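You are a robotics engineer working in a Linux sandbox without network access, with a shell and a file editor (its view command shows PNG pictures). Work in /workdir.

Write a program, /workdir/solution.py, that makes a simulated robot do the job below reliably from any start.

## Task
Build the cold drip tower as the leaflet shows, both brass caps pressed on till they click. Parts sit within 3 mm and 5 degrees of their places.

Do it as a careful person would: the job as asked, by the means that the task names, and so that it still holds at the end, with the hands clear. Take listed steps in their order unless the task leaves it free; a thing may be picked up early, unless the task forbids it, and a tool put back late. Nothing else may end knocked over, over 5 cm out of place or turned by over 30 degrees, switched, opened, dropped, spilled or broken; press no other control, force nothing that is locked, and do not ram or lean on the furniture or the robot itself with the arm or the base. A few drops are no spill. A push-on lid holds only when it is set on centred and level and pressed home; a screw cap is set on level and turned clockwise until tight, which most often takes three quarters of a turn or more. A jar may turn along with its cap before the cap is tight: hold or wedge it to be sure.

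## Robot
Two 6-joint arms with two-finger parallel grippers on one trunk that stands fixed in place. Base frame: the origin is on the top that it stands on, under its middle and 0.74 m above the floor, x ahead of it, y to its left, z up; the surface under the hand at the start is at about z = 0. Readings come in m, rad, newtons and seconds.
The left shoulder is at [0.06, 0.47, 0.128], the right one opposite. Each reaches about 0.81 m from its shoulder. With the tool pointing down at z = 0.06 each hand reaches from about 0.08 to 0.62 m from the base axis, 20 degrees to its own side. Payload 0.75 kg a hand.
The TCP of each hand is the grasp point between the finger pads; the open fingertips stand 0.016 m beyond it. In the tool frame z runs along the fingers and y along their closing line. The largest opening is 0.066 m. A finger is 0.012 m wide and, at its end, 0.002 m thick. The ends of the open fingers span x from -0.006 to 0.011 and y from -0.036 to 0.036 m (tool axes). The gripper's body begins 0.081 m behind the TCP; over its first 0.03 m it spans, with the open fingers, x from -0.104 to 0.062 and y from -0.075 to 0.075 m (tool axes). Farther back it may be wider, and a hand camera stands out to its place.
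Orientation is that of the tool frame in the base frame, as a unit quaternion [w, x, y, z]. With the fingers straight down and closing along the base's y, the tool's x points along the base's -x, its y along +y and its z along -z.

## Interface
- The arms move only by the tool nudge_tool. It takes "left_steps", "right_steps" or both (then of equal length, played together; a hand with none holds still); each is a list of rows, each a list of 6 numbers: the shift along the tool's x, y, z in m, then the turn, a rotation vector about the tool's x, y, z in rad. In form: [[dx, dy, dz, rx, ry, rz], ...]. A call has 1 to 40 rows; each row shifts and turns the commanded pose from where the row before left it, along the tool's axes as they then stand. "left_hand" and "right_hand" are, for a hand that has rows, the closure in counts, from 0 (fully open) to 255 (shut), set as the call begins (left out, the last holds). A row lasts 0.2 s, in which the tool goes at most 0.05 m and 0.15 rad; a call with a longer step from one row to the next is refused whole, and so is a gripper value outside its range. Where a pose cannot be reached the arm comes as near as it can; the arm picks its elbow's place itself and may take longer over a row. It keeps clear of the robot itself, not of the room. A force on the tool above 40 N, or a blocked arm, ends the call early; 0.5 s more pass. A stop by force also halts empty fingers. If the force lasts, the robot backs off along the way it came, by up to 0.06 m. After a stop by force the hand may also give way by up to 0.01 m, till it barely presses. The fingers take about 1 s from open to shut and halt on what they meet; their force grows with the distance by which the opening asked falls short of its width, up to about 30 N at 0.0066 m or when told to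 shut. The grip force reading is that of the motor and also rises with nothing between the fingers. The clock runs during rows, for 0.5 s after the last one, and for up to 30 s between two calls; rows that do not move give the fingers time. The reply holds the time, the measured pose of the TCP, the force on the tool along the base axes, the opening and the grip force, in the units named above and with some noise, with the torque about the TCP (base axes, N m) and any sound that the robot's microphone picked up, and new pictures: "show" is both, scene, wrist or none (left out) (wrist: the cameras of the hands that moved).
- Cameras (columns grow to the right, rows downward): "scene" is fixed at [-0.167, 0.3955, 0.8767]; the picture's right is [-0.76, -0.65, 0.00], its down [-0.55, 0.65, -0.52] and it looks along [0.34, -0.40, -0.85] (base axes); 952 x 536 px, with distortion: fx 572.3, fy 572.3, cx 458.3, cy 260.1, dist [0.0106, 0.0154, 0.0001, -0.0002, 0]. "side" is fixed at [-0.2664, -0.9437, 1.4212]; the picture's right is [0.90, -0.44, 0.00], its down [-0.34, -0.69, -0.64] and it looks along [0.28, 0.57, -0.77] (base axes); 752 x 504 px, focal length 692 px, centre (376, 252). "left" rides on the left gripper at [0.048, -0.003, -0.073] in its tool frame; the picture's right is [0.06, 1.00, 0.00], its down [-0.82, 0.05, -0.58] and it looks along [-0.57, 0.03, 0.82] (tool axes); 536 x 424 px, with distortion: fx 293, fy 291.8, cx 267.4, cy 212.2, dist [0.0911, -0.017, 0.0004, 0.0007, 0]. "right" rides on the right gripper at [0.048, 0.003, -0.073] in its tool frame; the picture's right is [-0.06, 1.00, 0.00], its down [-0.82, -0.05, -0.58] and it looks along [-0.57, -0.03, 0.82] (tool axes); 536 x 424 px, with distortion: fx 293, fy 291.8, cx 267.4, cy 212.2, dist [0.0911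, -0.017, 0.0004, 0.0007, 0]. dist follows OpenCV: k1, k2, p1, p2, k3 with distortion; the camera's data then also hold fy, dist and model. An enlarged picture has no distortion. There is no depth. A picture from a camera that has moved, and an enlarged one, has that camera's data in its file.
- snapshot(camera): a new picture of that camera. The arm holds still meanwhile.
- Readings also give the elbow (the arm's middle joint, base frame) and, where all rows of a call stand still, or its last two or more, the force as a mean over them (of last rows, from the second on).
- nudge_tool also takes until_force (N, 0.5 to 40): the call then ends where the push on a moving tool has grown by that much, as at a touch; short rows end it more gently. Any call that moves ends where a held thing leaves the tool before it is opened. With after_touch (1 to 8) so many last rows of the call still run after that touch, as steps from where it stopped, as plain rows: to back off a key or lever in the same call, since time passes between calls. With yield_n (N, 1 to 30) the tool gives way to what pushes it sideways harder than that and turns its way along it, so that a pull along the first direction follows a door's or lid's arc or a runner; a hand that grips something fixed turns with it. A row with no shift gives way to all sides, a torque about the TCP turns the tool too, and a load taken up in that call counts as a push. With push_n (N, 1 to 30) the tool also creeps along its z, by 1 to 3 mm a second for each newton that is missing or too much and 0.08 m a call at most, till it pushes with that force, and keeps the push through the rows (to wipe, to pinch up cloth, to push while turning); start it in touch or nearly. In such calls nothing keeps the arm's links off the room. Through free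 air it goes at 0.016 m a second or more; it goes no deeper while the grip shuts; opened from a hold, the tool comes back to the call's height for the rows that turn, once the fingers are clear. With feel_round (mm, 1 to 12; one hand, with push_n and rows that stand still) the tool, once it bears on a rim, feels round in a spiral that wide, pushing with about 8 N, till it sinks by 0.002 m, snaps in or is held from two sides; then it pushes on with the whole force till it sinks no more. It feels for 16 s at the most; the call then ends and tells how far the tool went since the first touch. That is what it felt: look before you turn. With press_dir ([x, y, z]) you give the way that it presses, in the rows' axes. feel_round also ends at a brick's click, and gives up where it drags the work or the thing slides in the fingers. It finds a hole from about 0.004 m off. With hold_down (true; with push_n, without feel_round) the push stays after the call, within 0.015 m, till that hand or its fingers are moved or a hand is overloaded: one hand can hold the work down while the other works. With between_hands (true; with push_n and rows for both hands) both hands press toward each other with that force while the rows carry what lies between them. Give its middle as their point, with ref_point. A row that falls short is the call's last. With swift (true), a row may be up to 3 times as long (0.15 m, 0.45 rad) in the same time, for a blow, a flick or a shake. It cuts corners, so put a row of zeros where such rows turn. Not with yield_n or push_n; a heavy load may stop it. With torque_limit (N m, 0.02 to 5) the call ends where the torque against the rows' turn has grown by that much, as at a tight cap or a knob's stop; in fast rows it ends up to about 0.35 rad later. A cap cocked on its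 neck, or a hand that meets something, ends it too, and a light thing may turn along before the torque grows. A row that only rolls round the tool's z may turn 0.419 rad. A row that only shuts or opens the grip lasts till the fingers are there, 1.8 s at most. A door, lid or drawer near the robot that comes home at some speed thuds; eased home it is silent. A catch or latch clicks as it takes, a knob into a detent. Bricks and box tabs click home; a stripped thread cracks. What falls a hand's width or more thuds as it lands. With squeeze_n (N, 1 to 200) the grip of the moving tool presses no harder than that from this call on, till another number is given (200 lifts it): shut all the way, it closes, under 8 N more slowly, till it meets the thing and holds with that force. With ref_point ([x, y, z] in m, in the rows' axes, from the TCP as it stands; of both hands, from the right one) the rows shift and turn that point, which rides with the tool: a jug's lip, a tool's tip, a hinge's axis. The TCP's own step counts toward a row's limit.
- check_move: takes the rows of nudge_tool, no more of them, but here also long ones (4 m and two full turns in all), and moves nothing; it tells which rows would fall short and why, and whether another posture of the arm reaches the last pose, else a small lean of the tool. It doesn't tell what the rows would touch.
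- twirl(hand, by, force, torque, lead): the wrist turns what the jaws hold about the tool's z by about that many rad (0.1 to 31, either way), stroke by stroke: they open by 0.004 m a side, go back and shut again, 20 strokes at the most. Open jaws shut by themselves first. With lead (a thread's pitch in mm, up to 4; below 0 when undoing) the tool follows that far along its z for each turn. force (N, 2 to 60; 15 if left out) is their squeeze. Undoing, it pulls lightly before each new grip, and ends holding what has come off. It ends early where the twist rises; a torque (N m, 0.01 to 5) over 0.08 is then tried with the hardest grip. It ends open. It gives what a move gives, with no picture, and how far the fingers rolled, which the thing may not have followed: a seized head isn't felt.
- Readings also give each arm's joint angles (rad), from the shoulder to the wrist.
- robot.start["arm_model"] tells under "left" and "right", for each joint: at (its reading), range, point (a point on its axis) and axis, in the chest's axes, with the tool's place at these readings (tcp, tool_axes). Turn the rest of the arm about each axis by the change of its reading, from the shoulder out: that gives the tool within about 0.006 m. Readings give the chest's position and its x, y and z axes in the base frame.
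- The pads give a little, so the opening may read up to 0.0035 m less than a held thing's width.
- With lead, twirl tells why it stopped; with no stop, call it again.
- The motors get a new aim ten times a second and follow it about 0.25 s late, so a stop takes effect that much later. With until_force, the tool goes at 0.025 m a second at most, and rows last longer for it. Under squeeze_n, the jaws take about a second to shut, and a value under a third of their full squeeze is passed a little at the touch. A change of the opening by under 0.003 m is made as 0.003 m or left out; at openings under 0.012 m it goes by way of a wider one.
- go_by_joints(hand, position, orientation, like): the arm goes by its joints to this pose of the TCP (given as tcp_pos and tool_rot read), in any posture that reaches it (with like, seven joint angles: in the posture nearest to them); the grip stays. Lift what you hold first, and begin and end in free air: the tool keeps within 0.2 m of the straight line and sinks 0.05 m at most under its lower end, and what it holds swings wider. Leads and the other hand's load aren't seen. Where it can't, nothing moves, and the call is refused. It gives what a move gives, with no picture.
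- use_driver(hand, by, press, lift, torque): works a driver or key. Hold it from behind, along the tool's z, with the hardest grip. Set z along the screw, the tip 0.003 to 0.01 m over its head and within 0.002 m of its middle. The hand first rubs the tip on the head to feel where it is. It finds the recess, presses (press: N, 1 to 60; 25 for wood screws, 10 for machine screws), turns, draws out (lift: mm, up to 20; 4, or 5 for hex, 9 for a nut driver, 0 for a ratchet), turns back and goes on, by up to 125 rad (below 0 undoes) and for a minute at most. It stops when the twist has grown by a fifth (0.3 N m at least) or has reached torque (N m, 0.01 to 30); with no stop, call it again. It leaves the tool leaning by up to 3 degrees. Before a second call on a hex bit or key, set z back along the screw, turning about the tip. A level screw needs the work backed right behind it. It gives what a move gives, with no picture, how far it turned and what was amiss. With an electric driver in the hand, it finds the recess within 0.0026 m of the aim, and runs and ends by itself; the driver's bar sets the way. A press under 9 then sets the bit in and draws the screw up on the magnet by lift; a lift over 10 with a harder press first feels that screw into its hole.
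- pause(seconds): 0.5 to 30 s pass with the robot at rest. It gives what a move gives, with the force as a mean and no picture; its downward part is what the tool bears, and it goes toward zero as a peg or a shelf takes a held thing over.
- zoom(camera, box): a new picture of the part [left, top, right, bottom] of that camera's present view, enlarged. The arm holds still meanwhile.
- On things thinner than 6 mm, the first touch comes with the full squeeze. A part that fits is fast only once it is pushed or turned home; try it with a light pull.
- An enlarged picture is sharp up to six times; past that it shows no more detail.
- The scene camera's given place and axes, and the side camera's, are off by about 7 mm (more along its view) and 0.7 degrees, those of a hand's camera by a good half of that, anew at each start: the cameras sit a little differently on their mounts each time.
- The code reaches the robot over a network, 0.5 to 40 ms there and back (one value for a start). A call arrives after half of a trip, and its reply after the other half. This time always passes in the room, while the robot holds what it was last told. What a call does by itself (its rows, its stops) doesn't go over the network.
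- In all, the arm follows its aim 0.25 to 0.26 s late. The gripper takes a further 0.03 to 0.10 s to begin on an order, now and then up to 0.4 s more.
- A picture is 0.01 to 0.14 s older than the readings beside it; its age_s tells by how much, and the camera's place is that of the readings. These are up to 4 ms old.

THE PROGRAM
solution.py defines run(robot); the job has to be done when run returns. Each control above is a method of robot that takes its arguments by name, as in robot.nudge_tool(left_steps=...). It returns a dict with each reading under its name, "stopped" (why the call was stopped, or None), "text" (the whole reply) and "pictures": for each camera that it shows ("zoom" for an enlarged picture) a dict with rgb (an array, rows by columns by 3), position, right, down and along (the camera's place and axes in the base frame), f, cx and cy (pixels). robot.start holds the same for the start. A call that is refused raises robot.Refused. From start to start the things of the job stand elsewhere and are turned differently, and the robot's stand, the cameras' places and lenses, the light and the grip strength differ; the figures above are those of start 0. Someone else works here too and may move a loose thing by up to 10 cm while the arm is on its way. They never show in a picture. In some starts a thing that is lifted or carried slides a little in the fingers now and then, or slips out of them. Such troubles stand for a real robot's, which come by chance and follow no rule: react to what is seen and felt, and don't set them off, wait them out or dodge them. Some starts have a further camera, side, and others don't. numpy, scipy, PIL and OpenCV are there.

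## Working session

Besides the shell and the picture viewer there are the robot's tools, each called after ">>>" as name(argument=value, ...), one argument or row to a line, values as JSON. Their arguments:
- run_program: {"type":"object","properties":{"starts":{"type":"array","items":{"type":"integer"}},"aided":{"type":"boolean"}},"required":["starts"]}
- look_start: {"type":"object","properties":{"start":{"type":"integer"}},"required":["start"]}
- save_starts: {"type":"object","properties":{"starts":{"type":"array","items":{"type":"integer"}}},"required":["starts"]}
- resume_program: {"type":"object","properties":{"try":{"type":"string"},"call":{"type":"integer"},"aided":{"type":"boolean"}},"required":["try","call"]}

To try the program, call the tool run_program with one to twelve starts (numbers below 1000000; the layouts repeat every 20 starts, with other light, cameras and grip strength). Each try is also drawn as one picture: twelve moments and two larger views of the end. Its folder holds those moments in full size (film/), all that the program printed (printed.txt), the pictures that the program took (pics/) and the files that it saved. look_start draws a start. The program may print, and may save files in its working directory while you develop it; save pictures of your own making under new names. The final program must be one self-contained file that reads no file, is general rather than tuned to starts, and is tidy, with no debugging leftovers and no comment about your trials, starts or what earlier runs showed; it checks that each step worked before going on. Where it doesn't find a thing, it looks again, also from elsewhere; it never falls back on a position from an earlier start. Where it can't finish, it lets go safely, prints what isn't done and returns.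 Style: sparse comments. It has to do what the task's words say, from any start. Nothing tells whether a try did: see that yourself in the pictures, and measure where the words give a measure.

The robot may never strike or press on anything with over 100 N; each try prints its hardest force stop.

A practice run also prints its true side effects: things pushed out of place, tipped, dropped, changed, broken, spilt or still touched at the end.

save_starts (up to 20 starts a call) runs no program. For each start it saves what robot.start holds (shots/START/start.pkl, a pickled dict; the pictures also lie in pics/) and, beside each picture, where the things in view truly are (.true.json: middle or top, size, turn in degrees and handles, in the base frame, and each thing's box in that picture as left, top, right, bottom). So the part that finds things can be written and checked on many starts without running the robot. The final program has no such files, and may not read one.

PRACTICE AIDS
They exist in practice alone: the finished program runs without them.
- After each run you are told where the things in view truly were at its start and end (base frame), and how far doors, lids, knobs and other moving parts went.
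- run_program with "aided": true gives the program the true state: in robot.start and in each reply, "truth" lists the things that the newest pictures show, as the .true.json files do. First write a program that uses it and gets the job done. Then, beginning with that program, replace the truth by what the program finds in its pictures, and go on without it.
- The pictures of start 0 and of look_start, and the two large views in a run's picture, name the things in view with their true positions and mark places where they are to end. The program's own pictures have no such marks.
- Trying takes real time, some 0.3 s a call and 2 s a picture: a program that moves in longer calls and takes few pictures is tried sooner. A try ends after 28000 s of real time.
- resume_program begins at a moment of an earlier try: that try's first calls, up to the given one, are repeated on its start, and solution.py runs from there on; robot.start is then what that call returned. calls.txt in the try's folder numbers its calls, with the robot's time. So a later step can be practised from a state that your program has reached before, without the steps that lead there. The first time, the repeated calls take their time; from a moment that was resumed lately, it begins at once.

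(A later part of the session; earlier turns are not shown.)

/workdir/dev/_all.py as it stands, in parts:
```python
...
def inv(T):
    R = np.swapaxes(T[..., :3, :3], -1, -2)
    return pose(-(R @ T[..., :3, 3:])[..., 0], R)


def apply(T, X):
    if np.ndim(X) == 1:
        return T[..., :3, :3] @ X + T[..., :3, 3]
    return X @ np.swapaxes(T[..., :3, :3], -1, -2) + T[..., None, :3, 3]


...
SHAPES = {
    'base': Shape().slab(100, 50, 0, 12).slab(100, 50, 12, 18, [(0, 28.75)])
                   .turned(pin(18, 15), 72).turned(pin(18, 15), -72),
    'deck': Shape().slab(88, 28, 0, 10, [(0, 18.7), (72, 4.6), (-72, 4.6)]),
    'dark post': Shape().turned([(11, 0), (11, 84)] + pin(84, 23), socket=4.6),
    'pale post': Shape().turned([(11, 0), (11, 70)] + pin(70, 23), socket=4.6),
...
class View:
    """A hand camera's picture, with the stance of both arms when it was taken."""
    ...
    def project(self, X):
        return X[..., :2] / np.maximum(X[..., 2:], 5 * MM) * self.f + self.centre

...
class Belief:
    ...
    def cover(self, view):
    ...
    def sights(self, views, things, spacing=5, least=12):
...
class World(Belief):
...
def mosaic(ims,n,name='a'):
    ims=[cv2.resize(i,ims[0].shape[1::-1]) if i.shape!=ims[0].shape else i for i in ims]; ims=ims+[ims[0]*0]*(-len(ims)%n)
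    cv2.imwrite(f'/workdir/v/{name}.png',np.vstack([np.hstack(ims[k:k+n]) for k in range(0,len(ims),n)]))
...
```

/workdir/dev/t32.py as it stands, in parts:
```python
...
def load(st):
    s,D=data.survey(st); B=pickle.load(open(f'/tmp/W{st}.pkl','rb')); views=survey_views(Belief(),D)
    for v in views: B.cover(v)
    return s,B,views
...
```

```bash
cd /workdir; cat dev/m5.py dev/m6.py
```

```text
# Moving and looking

class Trouble(Exception):
    pass


class Arm:
    """An arm's readings and its commanded joint angles, which lead them by sag and friction."""

    def __init__(self, hand):
        self.hand, self.side = hand, SIDE[hand]
        self.q = self.aim = self.opening = self.load = None
        self.way, self.bias = np.zeros(6), np.zeros((2, 6))

    def lag(self, q, way):
        r = norm((links(self.side, q)[4][:3, 3] - shoulder(self.side))[:2])
        sag = np.array([0, -0.055 * r, -0.005, 0, -0.002, 0])
        friction = np.array([0.002, 0.006 + 0.03 * r, 0.009, 0.002, 0.004, 0.003])
        return sag + way * friction + np.where(way > 0, *self.bias)

    def aims(self, path):
        result, last = [], self.q
        for q in path:
            moving = abs(q - last) > [0.0005, 0.0008, 0.0008, 0.002, 0.002, 0.004]
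            self.way, last = np.where(moving, np.sign(q - last), self.way), np.where(moving, q, last)
            result.append(q + self.lag(q, self.way))
        return result

    def learn(self, goal):
        self.bias[(self.way <= 0).astype(int), range(6)] += 0.5 * np.clip(goal - self.q, -0.015, 0.015)

    def rows(self, aims):
        """Rows that lead through these aims, none of them too long."""
        poses = forward(self.side, np.array([self.aim] + list(aims)))
        self.aim, rows = aims[-1], []
        for row in untwist(inv(poses[:-1]) @ poses[1:]):
            n = int(max(norm(row[:3]) / 0.048, norm(row[3:]) / 0.145)) + 1
            parts = twist(np.outer(np.arange(n + 1) / n, row))
            rows += untwist(inv(parts[:-1]) @ parts[1:]).tolist()
        return rows


def eased(count):
    t = np.arange(1, count + 1)[:, None] / count
    return t - 0.4 * np.sin(2 * np.pi * t) / (2 * np.pi)


def swing(side, nodes):
    """Postures, a row apart, that lead through the nodes."""
    path = []
    for a, b in zip(nodes, nodes[1:]):
        poses = forward(side, np.linspace(a, b, 11))
        steps = untwist(inv(poses[:-1]) @ poses[1:])
        count = 10 * max(norm(steps[:, :3], axis=1).max() / 0.03, norm(steps[:, 3:], axis=1).max() / 0.1)
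        path += list(a + (b - a) * eased(int(count) + 1))
    return path


def other(hand):
    return 'left' if hand == 'right' else 'right'


class Rig(Planner):
    def __init__(self, robot):
        super().__init__()
        self.robot, self.arms = robot, {hand: Arm(hand) for hand in SIDE}
        self.read(robot.start)
        for hand in SIDE:
            self.relax(hand)

    def read(self, reply):
        self.reply = reply
        for hand, arm in self.arms.items():
            q = read_joints(hand, reply)
            keep = 1 if arm.q is None else np.exp(-norm(q - arm.q) / 0.5)
            self.loosen(hand, LOCAL * (1 - keep ** 2), keep)
            arm.q, arm.opening = q, reply[hand + '_width']

    def relax(self, hand):
        """Makes the command agree with where the arm is."""
        arm = self.arms[hand]
        arm.aim, arm.way, T = arm.q, np.zeros(6), forward(arm.side, arm.q)
        turn = np.roll(Rotation.from_matrix(T[:3, :3]).as_quat(), 1)
        self.read(self.robot.go_by_joints(hand=hand, position=T[:3, 3].tolist(), orientation=turn.tolist(),
                                          like=list(self.reply[hand + '_joint angles'])))

    def send(self, rows, rest=1, **options):
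        """Plays the rows of one or both hands; raises Trouble if they are cut short."""
        count, self.heard = max(len(r) for r in rows.values()) + rest, ''
        rows = {hand: r + [[0.0] * 6] * (count - len(r)) for hand, r in rows.items()}
        for k in range(0, count, 40):
            self.read(self.robot.nudge_tool(**{hand + '_steps': r[k:k + 40] for hand, r in rows.items()}, **options))
            self.heard += self.reply['text']
            if self.reply['stopped'] or 'out of reach' in self.reply['text']:
                why = self.reply['stopped'] or 'out of reach'
                for hand in rows:
                    self.relax(hand)
                raise Trouble(f'the move was cut short: {why}')

    def follow(self, paths, learn=True, **options):
        self.send({hand: self.arms[hand].rows(self.arms[hand].aims(path)) for hand, path in paths.items()}, **options)
        for hand in paths if learn else ():
            self.arms[hand].learn(paths[hand][-1])

    def tcp(self, hand):
        return self.tool(hand, self.arms[hand].q)

    def glide(self, hand, T, stride=8 * MM, **options):
        """Moves the tool along a straight line."""
        start = self.tcp(hand)
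        move = untwist(inv(start) @ T)
        count = int(max(norm(move[:3]) / stride, norm(move[3:]) / 0.05)) + 1
        path = self.solve(hand, start @ twist(eased(count) * move))
        if not (abs(np.diff(np.r_[[self.arms[hand].q], path], axis=0)) < 0.5).all():
            raise Trouble('a straight move is out of reach')
        self.follow({hand: path}, **options)

    def bulk(self, hand, q=None):
        """The balls of an arm that the other one has to avoid."""
        arm = self.arms[hand]
        middles, radii = self.balls(hand, arm.q if q is None else q, arm.opening, self.cargo(hand))
        keep = (radii > 0.01) | (np.arange(len(radii)) % 7 == 0)
        return middles[..., keep, :].reshape(-1, 3), np.resize(np.maximum(radii[keep], 0.01), middles[..., keep, 0].size)

    def cargo(self, hand):
        load = self.arms[hand].load
        return load and (load, self.where(load))

    def travel(self, hand, goal, **options):
        arm = self.arms[hand]
        for _ in range(3):
            nodes = self.route(hand, arm.q, goal, arm.opening, self.cargo(hand), self.bulk(other(hand)))
            if nodes is not None:
                return self.follow({hand: swing(arm.side, nodes)}, **options)
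        raise Trouble(f'the {hand} arm finds no free way')

    def grip(self, hand, opening):
        counts = int(np.interp(opening / MM, [0, 10, 19, 35, 50, 66], [255, 220, 180, 120, 60, 0]))
        self.send({hand: []}, rest=2, **{hand + '_hand': counts})

    def snap(self, hands, keys=None):
        stance = {hand: Stance(arm.q, arm.opening, keys[hand] if keys else hand) for hand, arm in self.arms.items()}
        return [View(hand, self.robot.snapshot(camera=hand)['pictures'][hand], stance) for hand in hands]

    def look(self, hands, doubts=()):
        """Takes pictures and updates all that is known. Doubts are things and how far they may have moved."""
        views = self.snap(hands)
        for view in views:
            self.cover(view)
        for thing in self.things:
            if thing.kind in GRIPS:
                self.loosen(thing, spread(0.15, 0.3) if thing.parent in SIDE else spread(0.04, [0.03, 0.03, 0]))
        steady = [t for t in self.things if t not in dict(doubts)]
        self.shake(self.sights(views, steady, 8), self.P, tries=60)
        if doubts:
            self.fit(views, steady, STAGES[:2])
        for thing, cov in doubts:
            self.recheck(thing, views, cov)
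        P, self.seen = self.fit(views, self.things)
        self.accept(P)
        return views

    def recheck(self, thing, views, cov):
        """Searches round a thing's place and takes a clearly better one."""
        sights = self.sights(views, [thing])
        for sight in sights:
            sight.A = np.eye(6)
        here = search(sights, spread(0.4, 0.4), self.rng, tries=40)[1]
        move, rating = search(sights, cov, self.rng, tries=300, rounds=6)
        if rating > 1.12 * here + 0.015:
            self.set(thing, thing.origin @ twist(self.x[self.span[thing]]) @ twist(move), cov / 4, thing.parent)

    def support(self, thing):
        """The share of the thing's outline that the last pictures bore out; None if it was not in view."""
        sights = [s for s in self.seen if s.thing is thing]
        return np.average([s.support for s in sights], weights=[len(s.X) for s in sights]) if sights else None


# The job

# Kind, distance from the middle, height of the seat, what centres it, and the heights over the seat at which it enters
STEPS = [
    ('carafe', 0, 12, 'base', [6]),
    ('white lid', 0, 66, 'carafe', [6]),
    ('dark post', 72, 18, 'base', [15]),
    ('deck', 0, 102, 'dark post', [23]),
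    ('chamber', 0, 102, 'deck', [10]),
    ('plunger', 0, 114, 'chamber', [42]),
    ('black lid', 0, 150, 'chamber', [18, 6]),
    ('pale post', 72, 112, 'dark post', [13]),
    ('deck', 0, 182, 'pale post', [23]),
    ('cap', 72, 192, 'pale post', [13]),
    ('glass', 0, 182, 'deck', [10]),
    ('needle', 0, 186, 'glass', [56, 8]),
    ('blue lid', 0, 236, 'glass', [32, 6]),
]
PARTS = ['deck', 'deck', 'blue lid', 'white lid', 'black lid', 'dark post', 'dark post', 'glass', 'chamber',
         'plunger', 'needle', 'pale post', 'pale post', 'cap', 'cap', 'carafe']
# Place, heading and tilt of the left tool; the right one mirrors them
SURVEY = [(0.37, 0.13, 0.27, 1.5, -0.2), (0.2, 0.4, 0.2, -0.2, -0.1), (0.17, 0.31, 0.25, -1.3, -0.1),
          (0.26, 0.17, 0.22, -1.4, -0.1), (0.26, 0.16, 0.2, -1.1, 0.4), (0.39, 0.19, 0.26, -1.8, -0.1),
          (0.41, 0.15, 0.25, -2.9, -0.2), (0.3, 0.32, 0.22, -1.9, 0.4), (0.33, 0.3, 0.26, -1.7, -0.1),
          (0.38, 0.47, 0.27, -1.9, -0.1), (0.36, 0.49, 0.21, -1.6, 0.0)]


def survey_posture(hand, x, y, z, heading, tilt):
    side = SIDE[hand]
    return inverse(side, pointing([x, -side * y - 0.02 * (side > 0), z], -side * heading, tilt))


def upright(T, axis=UP):
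    """The pose turned about its origin, by the least angle, so that its z runs along axis."""
    turn = np.cross(T[:3, 2], axis)
    return pose(T[:3, 3], rot(turn / (norm(turn) + 1e-12) * np.arctan2(norm(turn), T[:3, 2] @ axis)) @ T[:3, :3])


def lean(T):
    return np.degrees(np.arccos(np.clip(T[2, 2], -1, 1)))


class Slot:
    """A place in the tower."""

    def __init__(self, kind, x, z, carriers, gates):
        self.kind, self.carriers, self.gates = kind, carriers, np.array(gates) * MM
        self.spot, self.thing = np.array([x, 0, z]) * MM, None


class Job(Rig):
    def survey(self):
        views = []
        for k, station in enumerate(SURVEY):
            self.follow({hand: swing(arm.side, [arm.q, survey_posture(hand, *station)]) for hand, arm in self.arms.items()})
            for hand in SIDE:
                self.put((hand, k), LOCAL)
            views += self.snap(SIDE, {hand: (hand, k) for hand in SIDE})
        for hand in SIDE:
            self.calibrate(hand, [view for view in views if view.hand == hand])
        self.base = Thing('base')
        if not self.register(self.base, views):
            raise Trouble('the base is not seen')
        voxels = self.voxels(views)
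        boards = [Thing('board'), Thing('board')]
        for board in boards:
            if self.find(board, views, voxels):
                T = upright(self.where(board))
                self.set(board, shifted(T, -UP * T[2, 3]), spread([3, 3, 0], [0, 0, 1]))
        middle = np.mean([self.where(board)[:3, 3] for board in boards], 0)
        leaflet = Thing('leaflet')
        self.set(leaflet, pose(middle + [0.232, 0.005, 0.133], about(1, -np.pi / 3)), spread([8, 10, 8], [0.5, 2, 0.5]))
        self.shake(self.sights(views, [leaflet]), self.P, tries=400)
        self.accept(self.fit(views, self.things)[0])
        self.prior_fixed = len(self.things)
        for kind in PARTS:
            self.find(Thing(kind), views, voxels)
        self.accept(self.fit(views, self.things)[0])
        for thing in self.things[4:]:
            self.settle(thing)
        for key in itertools.product(SIDE, range(len(SURVEY))):
            self.drop(key)

    def pin_down(self, thing, T, cov):
        """Takes it as measured that the thing has this pose on its parent."""
        i = self.span[thing]
        gain = self.P[:, i] @ np.linalg.inv(self.P[np.ix_(i, i)] + cov)
        self.x = self.x + gain @ (untwist(inv(thing.origin) @ T) - self.x[i])
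        self.accept(self.P - gain @ self.P[i])

    def settle(self, thing):
        """A thing that stands nearly upright on the table or a board does so exactly."""
        T = self.where(thing)
        floor = 10 * MM * round(T[2, 3] / (10 * MM))
        if lean(T) < 3 and floor <= 10 * MM and abs(T[2, 3] - floor) < 2 * MM:
            self.pin_down(thing, shifted(upright(T), UP * (floor - T[2, 3])), spread([99, 99, 0.2], [0.3, 0.3, 99]))

    def seat(self, slot):
        """Where the slot's part belongs, as the parts under it stand."""
        base = self.where(self.base)
        tops = np.array([apply(inv(base) @ self.where(s.thing), UP * s.thing.shape.height) for s in slot.carriers])
        spot, yaw = slot.spot.copy(), 0
        if slot.carriers:
            spot[:2] = tops[:, :2].mean(0)
        if len(slot.carriers) == 2:
            yaw = np.arctan((tops[0, 1] - tops[1, 1]) / (tops[0, 0] - tops[1, 0]))
        return base @ pose(spot, about(2, yaw))

    def attach(self, hand, thing):
        """The closed fingers have centred the thing between them."""
        H = inv(self.tcp(hand)) @ self.where(thing)
        pad = np.array([4, 0, 16 - GRIPS[thing.kind][2]]) * MM
        held = apply(inv(H), pad) * [bool(thing.shape.slabs), 0, 1]
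        if thing.shape.slabs:
            turn = np.cross(H[:3, 1], [0, np.sign(H[1, 1]), 0])
        else:
            turn = np.cross(H[:3, 2], H[:3, 2] * [1, 0, 1])
        R = rot(turn) @ H[:3, :3]
        H = pose(apply(H, held) * [1, 0, 1] - R @ held, R)
        A = adjoint(inv(H) @ pose(pad))
        self.set(thing, H, A @ spread([1.2, 0.5, 1.2], [1, 2.5, 1]) @ A.T, hand)
        self.arms[hand].load = thing

    def slide(self, thing):
        """How a held thing may slide between the fingers."""
        A = adjoint(inv(self.where(thing)) @ pose([0.004, 0, 0.01]))
        return A @ spread([3, 0.5, 3], [1.5, 8, 1.5]) @ A.T

    def take(self, hand, thing, G):
        width = GRIPS[thing.kind][0] * MM
        self.travel(hand, self.solve(hand, backed(self.where(thing) @ G, [BACK])[0]), **{hand + '_hand': 0})
        self.look([hand], [(thing, spread(3, [3, 3, 3 * bool(thing.shape.slabs)]))])
        self.grip(hand, gaping(thing.kind))
        self.glide(hand, backed(self.where(thing) @ G, [28 * MM])[0])
        self.look([hand])
        self.glide(hand, backed(self.where(thing) @ G, [5 * MM])[0], 6 * MM)
        self.look([hand])
        for _ in range(3):
            self.glide(hand, self.where(thing) @ G)
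            if norm(gap(self.tcp(hand), self.where(thing) @ G)[:3]) < 1 * MM:
                break
        self.send({hand: []}, rest=5, **{hand + '_hand': 255})
        if not -5 * MM < self.arms[hand].opening - width < 2.5 * MM:
            raise Trouble(f'the {thing.kind} is not in the grip')
        self.attach(hand, thing)
        self.glide(hand, shifted(self.tcp(hand), UP * RISE))
        self.look([hand], [(thing, self.slide(thing))])

    def offset(self, hand, seat):
        """Pose of the held thing from its seat."""
        return inv(seat) @ self.tcp(hand) @ self.where(self.arms[hand].load)

    def steer(self, hand, seat, spot, stride=5 * MM, **options):
        """Brings the held thing upright to this spot over its seat; returns where it got to."""
        thing = self.arms[hand].load
        R = upright(self.offset(hand, seat))[:3, :3]
        if thing.shape.slabs:
            R = about(2, np.pi * (R[0, 0] < 0))
        self.glide(hand, seat @ pose(spot, R) @ inv(self.where(thing)), stride, **options)
        return self.offset(hand, seat)[:3, 3]

    def line_up(self, hand, slot, height, learn):
        thing = self.arms[hand].load
        for k in range(4):
            self.steer(hand, self.seat(slot), UP * height, learn=learn)
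            self.look(SIDE)
            error = self.offset(hand, self.seat(slot))[:3, 3] - UP * height
            if norm(error[:2]) < 0.45 * MM + 0.15 * MM * k and abs(error[2]) < 1.5 * MM:
                break

    def sink(self, hand, slot, height):
        """Lowers the held thing to this height over its seat, feeling round where it catches."""
        seat = self.seat(slot)
        now, tries = self.offset(hand, seat)[2, 3], 0
        while now > height + 0.8 * MM:
            angle, radius = 2.4 * tries, 0.45 * MM * np.sqrt(tries)
            depth = max(now - 4 * MM, height - 0.5 * MM) - 0.25 * MM * min(tries, 8)
            before, now = now, self.steer(hand, seat, [radius * np.cos(angle), radius * np.sin(angle), depth], learn=False)[2]
            tries = 0 if now < before - 1.5 * MM else tries + 1
            if tries > 14:
                return False
        return True

    def release(self, hand, slot):
        arm, thing = self.arms[hand], self.arms[hand].load
        T = inv(self.where(self.base)) @ self.tcp(hand) @ self.where(thing)
        self.grip(hand, min(GRIPS[thing.kind][0] * MM + 12 * MM, OPEN))
        arm.load, slot.thing = None, thing
        self.set(thing, T, spread(1.5, [2, 2, 1 * bool(thing.shape.slabs)]), self.base)
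        self.glide(hand, backed(self.tcp(hand), [BACK])[0])

    def fill(self, slot):
        loose = [t for t in self.things if t.kind == slot.kind and t.parent is None]
        entry = slot.gates[0]
        options = [(*self.grasp(hand, thing, [self.seat(slot)], entry), hand, thing) for thing in loose for hand in SIDE]
        cost, G, hand, thing = min(options, key=lambda o: o[0])
        if not np.isfinite(cost):
            raise Trouble(f'no way to take the {slot.kind}')
        if self.room(*self.balls(hand, self.solve(hand, self.where(thing) @ G), OPEN), others=self.bulk(other(hand))).min() < 0:
            self.travel(other(hand), rest_posture(other(hand)))
        self.take(hand, thing, G)
        places = spins(thing, self.seat(slot)) @ inv(self.where(thing))
        tolls = self.place_toll(hand, thing, places, entry)
        T = places[tolls.argmin()]
        if not np.isfinite(tolls.min()):
            raise Trouble(f'no way to set down the {slot.kind}')
        q = self.solve(hand, np.concatenate([raised(T, [entry + RISE, 0]), backed(T, [BACK])]))
        target = self.seat(slot)[:3, 3] + UP * slot.gates[-1]
        post = self.lookout(other(hand), target, self.bulk(hand, q) + ((T @ mount(SIDE[hand]))[:3, 3] - target,))
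        self.travel(other(hand), rest_posture(other(hand)) if post is None else post, **{other(hand) + '_hand': 0})
        self.travel(hand, q[0])
        self.look(SIDE, [(thing, self.slide(thing))])
        self.steer(hand, self.seat(slot), UP * (entry + 12 * MM))
        self.look(SIDE)
        for gate, height in zip(slot.gates, list(slot.gates[1:] + 3 * MM) + [0]):
            self.line_up(hand, slot, gate + 2.5 * MM, gate == entry)
            self.sink(hand, slot, height)
        self.look(SIDE)
        self.release(hand, slot)
        self.look(SIDE, [(thing, spread(2, [4, 4, 0]))])
        self.inspect(slot)
        self.travel(hand, rest_posture(hand))

    def inspect(self, slot):
        E = inv(self.seat(slot)) @ self.where(slot.thing)
        T = inv(self.where(self.base)) @ self.seat(slot) @ pose(R=upright(E)[:3, :3])
        if abs(E[2, 3]) < 1.5 * MM and lean(E) < 3:
            self.pin_down(slot.thing, T, spread([0.5, 0.5, 0.2], [0.15, 0.15, 99]))
        return E

    def lay_out(self):
        """The slots in the leaflet's order; of a pair, the one farther from the parts comes first."""
        slots, base = [], self.where(self.base)
        for kind, x, z, carrier, gates in STEPS:
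            near = np.mean([self.where(t)[:3, 3] for t in self.things if t.kind == kind], 0)
            far = np.sign(base[:3, 0] @ (base[:3, 3] - shoulder(-np.sign(near[1]))))
            for side in (far, -far)[:1 + bool(x)]:
                under = [s for s in slots if s.kind == carrier and s.spot[0] * side * x >= 0]
                slots.append(Slot(kind, side * x, z, under[-1 - (kind == 'deck'):], gates))
        return slots

    def build(self):
        self.survey()
        self.slots = self.lay_out()
        for slot in self.slots:
            self.fill(slot)


def run(robot):
    Job(robot).build()
```

```bash
cd /workdir; cat dev/hooks.py dev/build.py dev/lib.py dev/dbg.py dev/data.py solution.py; ls runs
```

```text
# ---- development hooks
import pickle,time,os,traceback
_L=open('log.txt','w'); _N=[0]
def log(*a): print(*a,file=_L,flush=True)
def f1(v,k=1e3): return '['+' '.join(f'{x*k:.1f}' for x in np.ravel(v))+']'
class Spy:
    def __init__(s,r): s.r=r; s.start=r.start; s.n=0; s.Refused=r.Refused
    def __getattr__(s,name):
        def f(**k):
            s.n+=1; r=getattr(s.r,name)(**k)
            snd=[l for l in r.get('text','').split('\n') if any(w in l.lower() for w in ('sound','click','thud','heard','left the','slip'))]
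            if snd or r.get('stopped'): log('   !!',s.n,name,r.get('stopped'),snd)
            return r
        return f
def wrap(cls,name,before=None,after=None):
    f=getattr(cls,name)
    def g(self,*a,**k):
        if before: before(self,*a,**k)
        r=f(self,*a,**k)
        if after: after(self,r,*a,**k)
        return r
    setattr(cls,name,g)
def _look(self,views,hands,doubts=()):
    _N[0]+=1; cur=getattr(self,'cur',None); txt=''
    ims=[]
    for v in views:
        im=(255*(cv2.resize(np.ascontiguousarray(v.rgb[:,:,::-1]),None,fx=1.5,fy=1.5,interpolation=cv2.INTER_CUBIC)/255.)**0.7).astype(np.uint8)
        for s in self.seen:
            if s.view is v:
                for p in (s.u+.5)*1.5-.5: cv2.circle(im,(int(p[0]*8),int(p[1]*8)),5,(0,255,0) if s.support>0.25 else (0,0,255),-1,cv2.LINE_AA,3)
        ims.append(im)
    cv2.imwrite(f'l{_N[0]:03d}.jpg',np.hstack(ims),[1,88])
    if KEEP: pickle.dump((self.x,self.P,self.span,self.things,[(v.hand,cv2.imencode('.png',v.rgb)[1],v.f,v.centre,v.stance,v.whole[::1].tobytes() if 0 else None) for v in views]),open(f'l{_N[0]:03d}.pkl','wb'))
    for h,a in self.arms.items():
        if a.load:
            H=self.where(a.load); txt+=f' inhand {f1(H[:3,3])} ax {f1(H[:3,2],57.3)}'
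            if cur is not None: E=self.offset(h,self.seat(cur)); txt+=f' off {f1(E[:3,3])} {f1(E[:2,2],57.3)}' if norm(E[:2,3])<0.03 else ''
    log(f'  look {_N[0]} c{self.robot.n} t{self.reply["clock"]:.0f}',txt,' '.join(f'{s.view.hand[0]}:{s.thing.kind.replace(" ","")[:6]}{s.support:.2f}' for s in self.seen if s.support<0.25 or (cur is not None and s.thing.kind==cur.kind)))
wrap(Rig,'look',after=_look)
def _steer(self,r,hand,seat,spot,*a,**k): log(f'   steer {f1(spot)} -> {f1(r)} F {f1(self.reply[hand+"_ft_force"],1)}')
wrap(Job,'steer',after=_steer)
def _take(self,hand,thing,G): log(f' take {hand} {thing.kind} at {f1(self.where(thing)[:3,3])} lean {lean(self.where(thing)):.0f} tilt {np.arccos(np.clip(-G[2,2],-1,1)):.2f}')
wrap(Job,'take',before=_take)
wrap(Job,'attach',after=lambda s,r,h,t: log(f'  gripped width {s.arms[h].opening*1e3:.1f} force {s.reply[h+"_finger_force"]} inhand {f1(s.where(t)[:3,3])} ax {f1(s.where(t)[:3,2],57.3)}'))
wrap(Job,'inspect',after=lambda s,E,slot: log(f' INSPECT {slot.kind} {E if np.ndim(E)<2 else (f1(E[:3,3]),round(lean(E),1))} cpu {time.process_time():.0f}'))
def _fill(self,slot):
    self.cur=slot; r=self.robot; self.robot=None; seen=getattr(self,'seen',None); self.seen=[]; rep=self.reply; self.reply={k:v for k,v in rep.items() if k!='pictures'}
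    pickle.dump((self,_N[0]),open(f'state{self.slots.index(slot)}.pkl','wb')); self.robot=r; self.seen=seen
    log(f'FILL {self.slots.index(slot)} {slot.kind} call {r.n}')
wrap(Job,'fill',before=_fill)
def run(robot):
    cv2.setNumThreads(1)
    try:
        if RESUME:
            job,_N[0]=pickle.load(open(RESUME[0],'rb')); job.robot=Spy(robot); job.robot.n=RESUME[1]; job.read(robot.start)
            for t in job.things: t.shape=SHAPES[t.kind]
            old=job.slots; job.slots=job.lay_out()
            for a,b in zip(old,job.slots): b.thing=a.thing; b.spot[0]=a.spot[0]
        else:
            job=Job(Spy(robot)); job.survey(); job.slots=job.lay_out()
        for slot in job.slots[:LAST]:
            if slot.thing is None: job.fill(slot)
    except Exception: log(traceback.format_exc()); print(traceback.format_exc()[-300:])
import sys,glob
o=dict(RESUME=None,LAST=99,KEEP=True); o.update({a.split('=')[0]:eval(a.split('=',1)[1]) for a in sys.argv[1:]})
src=''.join(open(f).read() for f in sorted(glob.glob('/workdir/dev/m[0-9].py')))
open('/workdir/dev/live.py','w').write(src+''.join(f'\n{k}={v!r}' for k,v in o.items())+open('/workdir/dev/hooks.py').read())
open('/workdir/solution.py','w').write('''import os,sys
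os.environ['OMP_NUM_THREADS']=os.environ['OPENBLAS_NUM_THREADS']='1'
def run(robot):
    import shutil; shutil.copy('/workdir/dev/live.py','live.py'); sys.path.insert(0,os.getcwd())
    import live; live.run(robot)
''')
import os,glob
os.environ['OMP_NUM_THREADS']='1';os.environ['OPENBLAS_NUM_THREADS']='1'
import pickle,time,sys
_src=''.join(open(f).read() for f in sorted(glob.glob('/workdir/dev/m[0-9].py')))+open('/workdir/dev/dbg.py').read()
open('/workdir/dev/_all.py','w').write(_src) if not os.path.exists('/workdir/dev/_all.py') or open('/workdir/dev/_all.py').read()!=_src else None
from _all import *
import data
cv2.setNumThreads(1)
NAME={'drip tower base':'base','long dark post':'dark post','short pale post':'pale post','wooden deck':'deck','glass carafe':'carafe','white carafe lid':'white lid','amber coffee chamber':'chamber','filter plunger':'plunger','black chamber lid':'black lid','blue water glass':'glass','drip needle':'needle','blue lid':'blue lid','brass cap':'cap'}
np.set_printoptions(linewidth=200,suppress=True,precision=2)
def truth_pose(t): return pose(np.r_[t['centre'][:2],t['foot_top_z'][0]],about(2,np.radians(t['yaw'])))
def draw(B,view,scale=1.5,things=None):
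    im=cv2.resize(np.ascontiguousarray(view.rgb[:,:,::-1]),None,fx=scale,fy=scale,interpolation=cv2.INTER_CUBIC)
    im=(255*(im/255.)**0.75).astype(np.uint8)
    for s in B.sights([view],things or B.things,least=1):
        for p in (s.u+.5)*scale-.5: cv2.circle(im,(int(round(p[0]*8)),int(round(p[1]*8))),5,(0,255,0),-1,cv2.LINE_AA,3)
    return im
def mosaic(ims,n,name='a'):
    ims=[cv2.resize(i,ims[0].shape[1::-1]) if i.shape!=ims[0].shape else i for i in ims]; ims=ims+[ims[0]*0]*(-len(ims)%n)
    cv2.imwrite(f'/workdir/v/{name}.png',np.vstack([np.hstack(ims[k:k+n]) for k in range(0,len(ims),n)]))
def survey_views(B,D):
    views=[]
    for k,r in enumerate(D):
        stance={h:Stance(read_joints(h,r),r[h+'_width'],(h,k)) for h in SIDE}
        for h in SIDE: B.put((h,k),LOCAL); views.append(View(h,r['pictures'][h],stance))
    return views
import pickle,glob
def survey(st):
    return pickle.load(open(glob.glob(f'/workdir/runs/0*_start{st}/data.pkl')[0],'rb'))
import os,sys
os.environ['OMP_NUM_THREADS']=os.environ['OPENBLAS_NUM_THREADS']='1'
def run(robot):
    import shutil; shutil.copy('/workdir/dev/live.py','live.py'); sys.path.insert(0,os.getcwd())
    import live; live.run(robot)
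002_start7
003_start11
003_start3
003_start5
003_start7
004_start3
004_start7
005_start10
005_start17
005_start7
005_start9
006_start17
006_start7
007_start10
007_start7
008_start10
008_start7
009_start20
009_start21
009_start22
009_start23
009_start24
009_start25
009_start26
009_start27
009_start28
009_start29
010_start7
011_start30
011_start31
011_start32
011_start33
011_start34
011_start35
011_start36
011_start37
011_start38
011_start39
012_start24
012_start27
```

View /workdir/start0/pics/000_scene.png

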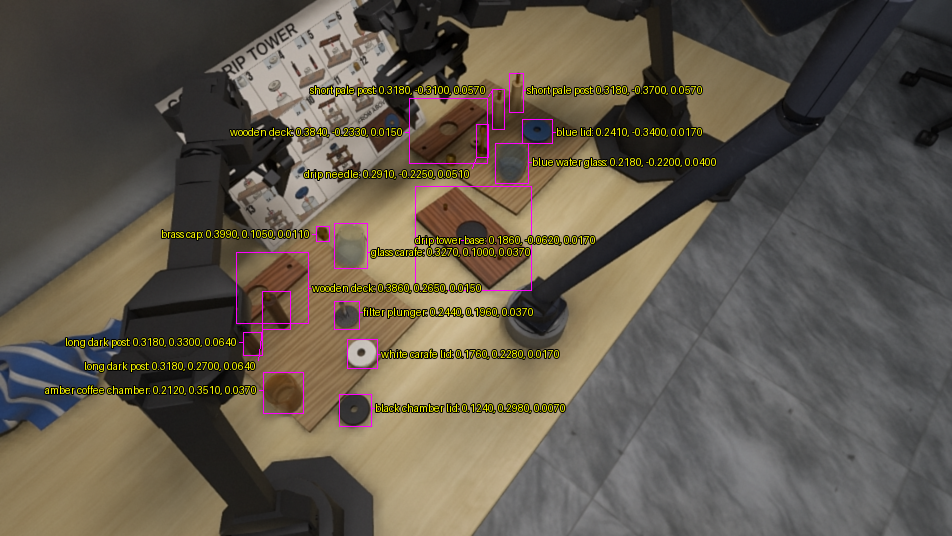

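```bash
cd /workdir; ls runs/012_start27 | head -40; cut -c1-230 runs/012_start27/log.txt | head -90; python3 -c "
import json
d=json.load(open('shots/20/pics/000_scene.true.json')) if __import__('os').path.exists('shots/20/pics/000_scene.true.json') else None
print(str(d)[:1500])"; ls shots | head -30
```

```text
__pycache__
calls.txt
film
film.png
l001.jpg
l001.pkl
l002.jpg
l002.pkl
l003.jpg
l003.pkl
l004.jpg
l004.pkl
l005.jpg
l005.pkl
l006.jpg
l006.pkl
l007.jpg
l007.pkl
l008.jpg
l008.pkl
l009.jpg
l009.pkl
l010.jpg
l010.pkl
l011.jpg
l011.pkl
l012.jpg
l012.pkl
l013.jpg
l013.pkl
l014.jpg
l014.pkl
l015.jpg
l015.pkl
l016.jpg
l016.pkl
l017.jpg
l017.pkl
l018.jpg
l018.pkl
FILL 0 carafe call 35
 take left carafe at [327.3 152.8 9.8] lean 0 tilt 0.25
  look 1 c37 t66  l:carafe0.34
  look 2 c40 t69  l:carafe0.32
  look 3 c42 t71  l:board0.10 l:carafe0.29
  gripped width 55.1 force 32.7 inhand [15.9 0.0 44.3] ax [-14.6 -0.0 -55.4]
  look 4 c47 t77  inhand [14.8 -0.0 44.5] ax [-14.7 0.1 -55.4] l:carafe0.27
  look 5 c51 t84  inhand [14.6 0.1 44.3] ax [-14.3 0.1 -55.5] off [-1.4 -0.6 44.4] [-0.3 -0.0] l:carafe0.31 r:carafe0.30
   steer [0.0 0.0 18.0] -> [0.1 -0.6 16.7] F [0.7 -2.1 1.3]
  look 6 c54 t86  inhand [14.7 0.0 44.2] ax [-14.4 0.1 -55.5] off [-0.1 -0.7 16.6] [0.3 -0.1] l:carafe0.36 r:carafe0.42
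   steer [0.0 0.0 8.5] -> [-0.2 -0.2 6.9] F [0.3 -2.4 1.8]
  look 7 c57 t88  inhand [14.8 0.0 44.3] ax [-14.5 0.1 -55.4] off [-0.0 -0.4 6.8] [0.4 -0.2] l:carafe0.36 r:carafe0.34
   steer [0.0 0.0 8.5] -> [-0.6 0.2 4.1] F [1.8 -4.7 -1.0]
  look 8 c60 t90  inhand [14.8 -0.0 44.3] ax [-14.5 0.2 -55.4] off [-1.0 0.5 4.0] [0.2 -0.1] l:carafe0.35 r:carafe0.42
   steer [0.0 0.0 8.5] -> [-0.7 0.5 8.4] F [-1.1 -0.4 -3.4]
  look 9 c63 t92  inhand [14.7 -0.1 44.2] ax [-14.4 0.2 -55.5] off [-0.4 0.4 8.8] [0.1 0.0] l:carafe0.35 r:carafe0.42
   steer [0.0 0.0 4.8] -> [0.4 -0.7 3.9] F [0.7 -0.5 1.0]
   steer [0.0 0.0 -0.1] -> [0.2 -0.7 1.4] F [-0.2 1.7 11.4]
   steer [0.0 0.0 -0.5] -> [0.5 -0.8 1.4] F [-0.7 0.2 11.0]
   steer [-0.3 0.3 -0.8] -> [0.6 -0.7 1.3] F [0.2 -0.4 12.7]
   steer [0.1 -0.6 -1.0] -> [0.9 -0.7 1.5] F [-2.1 3.5 1.8]
   steer [0.5 0.6 -1.2] -> [0.9 -0.5 1.4] F [0.3 -0.5 8.9]
   steer [-0.9 -0.2 -1.5] -> [0.9 -0.5 1.3] F [0.5 -0.2 12.9]
   steer [0.8 -0.5 -1.8] -> [0.9 -0.7 1.4] F [-4.1 8.6 1.2]
   steer [-0.3 1.1 -2.0] -> [0.8 -0.7 1.2] F [0.3 -0.7 11.6]
   steer [-0.5 -1.1 -2.3] -> [1.0 -0.7 1.2] F [0.4 -0.4 11.5]
   steer [1.2 0.4 -2.5] -> [1.0 -0.7 1.5] F [-4.4 6.4 3.1]
   steer [-1.2 0.5 -2.5] -> [0.2 -0.3 1.5] F [3.3 -7.0 1.3]
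   steer [0.6 -1.3 -2.5] -> [1.1 -0.3 1.5] F [-3.5 9.2 1.8]
   steer [0.4 1.4 -2.5] -> [1.1 -0.3 1.5] F [0.3 -1.3 12.3]
   steer [-1.3 -0.8 -2.5] -> [1.2 -0.2 1.4] F [2.0 -1.2 11.5]
   steer [1.6 -0.3 -2.5] -> [1.2 -0.4 1.8] F [-3.7 7.6 1.5]
   steer [-1.0 1.4 -2.5] -> [0.6 0.2 1.5] F [2.2 -6.4 0.3]
  look 10 c82 t109  inhand [14.7 -0.1 44.3] ax [-14.6 0.2 -55.4] off [0.5 0.2 1.1] [-0.2 0.2] l:carafe0.36 r:carafe0.34
  look 11 c86 t114  l:carafe0.48 r:carafe0.27
 INSPECT carafe ('[0.7 0.0 0.7]', np.float64(0.4)) cpu 39
FILL 1 white lid call 87
 take left white lid at [235.9 177.4 8.7] lean 0 tilt 0.25
  look 12 c89 t121  l:board0.14 l:whitel0.76 l:carafe0.23
  look 13 c92 t125  l:board0.09 l:whitel0.80 l:carafe0.22
  look 14 c94 t127  l:board0.08 l:whitel0.79 l:glass0.17 l:carafe0.13
  gripped width 44.4 force 32.7 inhand [7.0 0.0 20.8] ax [-14.2 -0.0 -55.5]
  look 15 c98 t132  inhand [5.7 0.1 21.3] ax [-13.6 -0.2 -55.7] l:whitel0.70 l:carafe0.25
  look 16 c102 t139  inhand [5.7 0.1 21.5] ax [-13.7 -0.1 -55.6] off [0.0 -0.1 45.2] [0.3 0.2] l:whitel0.72 r:whitel0.65
   steer [0.0 0.0 18.0] -> [0.1 -1.0 17.3] F [1.0 -0.5 1.5]
  look 17 c105 t142  inhand [5.7 0.1 21.5] ax [-13.8 -0.0 -55.6] off [0.3 -1.0 17.6] [0.3 0.1] l:whitel0.73 r:whitel0.56
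   steer [0.0 0.0 8.5] -> [-0.8 -0.3 8.3] F [0.5 -0.7 2.1]
  look 18 c108 t144  inhand [5.7 0.1 21.5] ax [-13.9 -0.1 -55.6] off [-0.8 -0.4 8.1] [0.3 0.0] l:whitel0.70 r:whitel0.49
   steer [0.0 0.0 8.5] -> [0.5 0.2 6.4] F [2.8 -5.1 -1.1]
  look 19 c111 t146  inhand [5.7 0.1 21.5] ax [-13.8 -0.2 -55.6] off [0.5 0.4 6.5] [-0.1 -0.2] l:whitel0.73 r:whitel0.56
   steer [0.0 0.0 8.5] -> [0.5 -0.3 10.6] F [-1.2 0.8 -2.8]
  look 20 c114 t148  inhand [5.7 0.1 21.5] ax [-13.9 -0.1 -55.6] off [0.4 -0.3 10.5] [0.1 -0.0] l:whitel0.72 r:whitel0.52
   steer [0.0 0.0 8.5] -> [-0.4 -1.7 10.0] F [2.4 -6.0 0.6]
  look 21 c117 t149  inhand [5.8 0.1 21.5] ax [-14.0 -0.1 -55.6] off [-0.3 -1.7 10.1] [0.2 0.3] l:whitel0.72 r:whitel0.56
   steer [0.0 0.0 6.1] -> [0.1 0.2 6.6] F [2.2 -6.8 0.4]
   steer [0.0 0.0 2.6] -> [-0.3 0.8 2.6] F [0.8 -1.7 3.2]
   steer [0.0 0.0 -0.5] -> [1.0 -1.2 1.1] F [-2.4 6.6 1.2]
   steer [0.0 0.0 -0.5] -> [1.5 -1.3 0.9] F [0.4 -1.6 11.3]
   steer [-0.3 0.3 -0.8] -> [1.4 -0.5 0.8] F [3.1 -6.2 -0.2]
   steer [0.1 -0.6 -1.0] -> [0.6 -0.9 0.9] F [-0.8 7.3 -0.6]
   steer [0.5 0.6 -1.2] -> [1.1 -1.1 1.2] F [-1.9 -2.0 9.7]
   steer [-0.9 -0.2 -1.5] -> [0.3 -0.8 0.8] F [4.2 -6.8 1.3]
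   steer [0.8 -0.5 -1.8] -> [-0.1 -0.5 1.1] F [-3.3 5.7 1.5]
   steer [-0.3 1.1 -2.0] -> [1.2 -0.3 1.0] F [-0.3 -1.4 11.7]
   steer [-0.5 -1.1 -2.3] -> [1.1 -0.5 0.9] F [1.1 1.1 8.5]
   steer [1.2 0.4 -2.5] -> [1.1 -0.7 0.9] F [-3.7 5.7 1.7]
   steer [-1.2 0.5 -2.5] -> [0.3 -0.3 1.1] F [3.3 -7.7 2.3]
   steer [0.6 -1.3 -2.5] -> [0.9 -1.5 0.9] F [-2.4 6.7 2.2]
   steer [0.4 1.4 -2.5] -> [0.9 -1.3 0.8] F [3.1 -6.5 12.6]
  look 22 c134 t164  inhand [5.7 0.1 21.5] ax [-14.1 -0.1 -55.5] off [1.3 -1.4 0.9] [-0.4 0.1] l:whitel0.73 r:whitel0.56
  look 23 c138 t168  l:whitel0.70 r:whitel0.64
 INSPECT white lid ('[1.2 -1.3 0.9]', np.float64(0.1)) cpu 50
FILL 2 dark post call 139
 take left dark post at [371.4 327.4 9.5] lean 0 tilt 0.50
  look 24 c141 t176  l:darkpo0.68 l:darkpo0.67
  look 25 c144 t180  l:darkpo0.80 l:darkpo0.65
  look 26 c146 t182  l:darkpo0.80 l:darkpo0.61
  gripped width 20.3 force 33.8 inhand [41.1 0.0 74.0] ax [-27.6 -0.0 -50.2]
  look 27 c151 t188  inhand [40.5 0.1 73.8] ax [-26.7 -0.1 -50.7] l:darkpo0.80 l:darkpo0.48
  look 28 c155 t196  inhand [40.5 0.2 74.1] ax [-26.8 -0.1 -50.7] off [-0.5 -1.0 50.1] [0.5 0.4] l:darkpo0.52 r:darkpo0.79 r:darkpo0.76 r:carafe0.20
   steer [0.0 0.0 27.0] -> [-0.2 0.9 22.4] F [1.0 -1.5 0.9]
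  look 29 c158 t199  inhand [40.4 0.2 74.2] ax [-26.7 -0.1 -50.7] off [0.5 0.6 22.4] [0.2 -0.3] l:base0.11 l:darkpo0.59 r:darkpo0.77 r:darkpo0.67 r:carafe0.20
   steer [0.0 0.0 17.5] -> [0.0 -0.7 16.0] F [3.4 -7.6 1.1]
  look 30 c161 t201  inhand [40.4 0.2 74.2] ax [-26.8 -0.1 -50.7] off [0.2 -0.7 15.8] [0.2 0.0] l:base0.07 l:darkpo0.59 l:glass0.23 r:darkpo0.79 r:darkpo0.69 r:carafe0.20
   steer [0.0 0.0 17.5] -> [-0.2 -0.9 16.1] F [3.4 -6.6 -0.6]
  look 31 c164 t202  inhand [40.4 0.2 74.2] ax [-26.7 -0.1 -50.7] off [-0.2 -0.9 16.1] [0.1 0.1] l:base0.05 l:darkpo0.57 l:glass0.21 r:darkpo0.79 r:darkpo0.71 r:carafe0.21
   steer [0.0 0.0 17.5] -> [-0.4 -1.0 16.8] F [3.2 -8.1 0.3]
  look 32 c167 t204  inhand [40.4 0.1 74.2] ax [-26.7 -0.0 -50.7] off [-0.4 -1.0 16.8] [0.1 0.1] l:base0.05 l:darkpo0.59 l:glass0.21 r:darkpo0.80 r:darkpo0.67 r:carafe0.20
   steer [0.0 0.0 17.5] -> [0.7 1.5 17.1] F [3.4 -7.3 0.4]
  look 33 c170 t206  inhand [40.4 0.1 74.1] ax [-26.7 -0.1 -50.7] off [0.5 1.4 17.1] [-0.0 -0.0] l:base0.08 l:darkpo0.56 r:darkpo0.82 r:darkpo0.63 r:carafe0.22
None
0
1
10
11
12
13
14
15
16
17
18
19
2
3
4
5
6
7
8
9
```

View /workdir/runs/012_start27/l030.jpg

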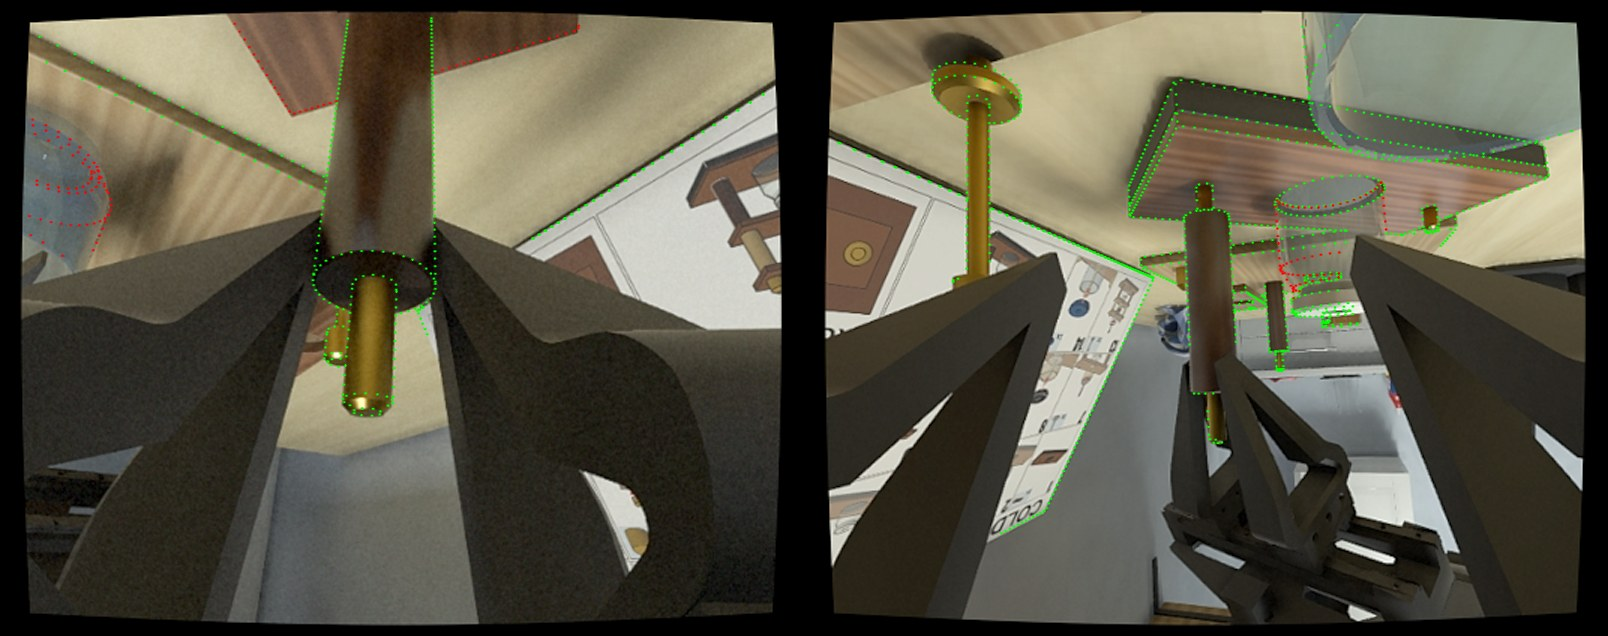

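```bash
cd /workdir; ls shots/0 shots/0/pics; python3 -c "
import json
d=json.load(open('shots/0/pics/000_scene.true.json'))
for t in (d if isinstance(d,list) else d.get('things',d)): print({k:v for k,v in t.items() if k not in('box',)})
" | cut -c1-260
```

```text
shots/0:
pics
start.pkl

shots/0/pics:
000_left.json
000_left.png
000_left.true.json
000_right.json
000_right.png
000_right.true.json
000_scene.json
000_scene.png
000_scene.true.json
000_side.json
000_side.png
000_side.true.json
{'name': 'drip tower base', 'centre': [0.186, -0.062, 0.017], 'size': [0.2, 0.1, 0.033], 'yaw': -9.0, 'tilt': 0, 'foot_top_z': [0.0, 0.033]}
{'name': 'long dark post', 'centre': [0.318, 0.33, 0.064], 'size': [0.022, 0.022, 0.107], 'yaw': -90.0, 'tilt': 0, 'foot_top_z': [0.01, 0.117]}
{'name': 'short pale post', 'centre': [0.318, -0.31, 0.057], 'size': [0.022, 0.022, 0.093], 'yaw': -90.0, 'tilt': 0, 'foot_top_z': [0.01, 0.103]}
{'name': 'wooden deck', 'centre': [0.386, 0.265, 0.015], 'size': [0.176, 0.056, 0.01], 'yaw': -90.0, 'tilt': 0, 'foot_top_z': [0.01, 0.02]}
{'name': 'long dark post', 'centre': [0.318, 0.27, 0.064], 'size': [0.022, 0.022, 0.107], 'yaw': -90.0, 'tilt': 0, 'foot_top_z': [0.01, 0.117]}
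{'name': 'short pale post', 'centre': [0.318, -0.37, 0.057], 'size': [0.022, 0.022, 0.093], 'yaw': -90.0, 'tilt': 0, 'foot_top_z': [0.01, 0.103]}
{'name': 'wooden deck', 'centre': [0.384, -0.233, 0.015], 'size': [0.176, 0.056, 0.01], 'yaw': 88.0, 'tilt': 0, 'foot_top_z': [0.01, 0.02]}
{'name': 'glass carafe', 'centre': [0.327, 0.1, 0.037], 'size': [0.056, 0.056, 0.06], 'yaw': 5.0, 'tilt': 17, 'foot_top_z': [-0.001, 0.074]}
{'name': 'white carafe lid', 'centre': [0.176, 0.228, 0.017], 'size': [0.046, 0.046, 0.014], 'yaw': 79.0, 'tilt': 0, 'foot_top_z': [0.01, 0.024]}
{'name': 'amber coffee chamber', 'centre': [0.212, 0.351, 0.037], 'size': [0.048, 0.048, 0.054], 'yaw': 123.0, 'tilt': 0, 'foot_top_z': [0.01, 0.064]}
{'name': 'filter plunger', 'centre': [0.244, 0.196, 0.037], 'size': [0.041, 0.041, 0.054], 'yaw': -97.0, 'tilt': 0, 'foot_top_z': [0.01, 0.064]}
{'name': 'black chamber lid', 'centre': [0.124, 0.298, 0.007], 'size': [0.048, 0.048, 0.014], 'yaw': -166.0, 'tilt': 0, 'foot_top_z': [0.0, 0.014]}
{'name': 'blue water glass', 'centre': [0.218, -0.22, 0.04], 'size': [0.058, 0.058, 0.06], 'yaw': -90.0, 'tilt': 0, 'foot_top_z': [0.01, 0.07]}
{'name': 'drip needle', 'centre': [0.291, -0.225, 0.051], 'size': [0.024, 0.024, 0.082], 'yaw': -32.0, 'tilt': 0, 'foot_top_z': [0.01, 0.092]}
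{'name': 'blue lid', 'centre': [0.241, -0.34, 0.017], 'size': [0.058, 0.058, 0.014], 'yaw': -90.0, 'tilt': 0, 'foot_top_z': [0.01, 0.024]}
{'name': 'brass cap', 'centre': [0.399, 0.105, 0.011], 'size': [0.02, 0.02, 0.022], 'yaw': 115.0, 'tilt': 0, 'foot_top_z': [0.0, 0.022]}
```

```bash
cd /workdir/dev; cat > t40.py <<'E'
from lib import *
import _all, types
sys.modules['live']=_all
def loadlook(run,n):
    x,P,span,things,vs=pickle.load(open(f'/workdir/runs/{run}/l{n:03d}.pkl','rb'))
    B=World(); B.x,B.prior,B.P,B.span,B.things=x,x.copy(),P,span,things
    for t in things: t.shape=SHAPES[t.kind]
    views=[]
    for h,png,f,c,stance,_ in vs:
        v=View(h,dict(rgb=cv2.imdecode(png,1),f=f,cx=c[0],cy=c[1]),stance)
        v.whole=cv2.erode((v.rgb.sum(-1)>0).astype(np.uint8),np.ones((9,9),np.uint8))>0
        B.cover(v); views.append(v)
    return B,views
def crop(B,v,thing,pad=10,size=800,things=None,dots=True,X=None):
    s=B.sights([v],[thing],least=1)
    if not s: return np.zeros((size,size,3),np.uint8)
    u=s[0].u
    if X is not None: u=v.project(apply(inv(s[0].camera)@s[0].pose,np.array(X)))
    lo=u.min(0)-pad; hi=u.max(0)+pad; c=(lo+hi)/2; w=(hi-lo).max(); k=size/w
    M=np.array([[k,0,size/2-k*c[0]],[0,k,size/2-k*c[1]]])
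    im=cv2.warpAffine(v.rgb[:,:,::-1],M,(size,size),flags=cv2.INTER_CUBIC)
    im=(255*(im/255.)**0.7).astype(np.uint8)
    if dots:
      for q in B.sights([v],things or [thing],least=1):
        for p in q.u@M[:,:2].T+M[:,2]: cv2.circle(im,(int(p[0]*8),int(p[1]*8)),8,(0,255,0),-1,cv2.LINE_AA,3)
    return im
if __name__=='__main__':
    ims=[]
    for n in (5,30):
        B,vs=loadlook('012_start27',n)
        ims+=[crop(B,vs[1],B.things[0])]
    mosaic(ims,2)
E
python3 t40.py
```

```text
(no output)
```

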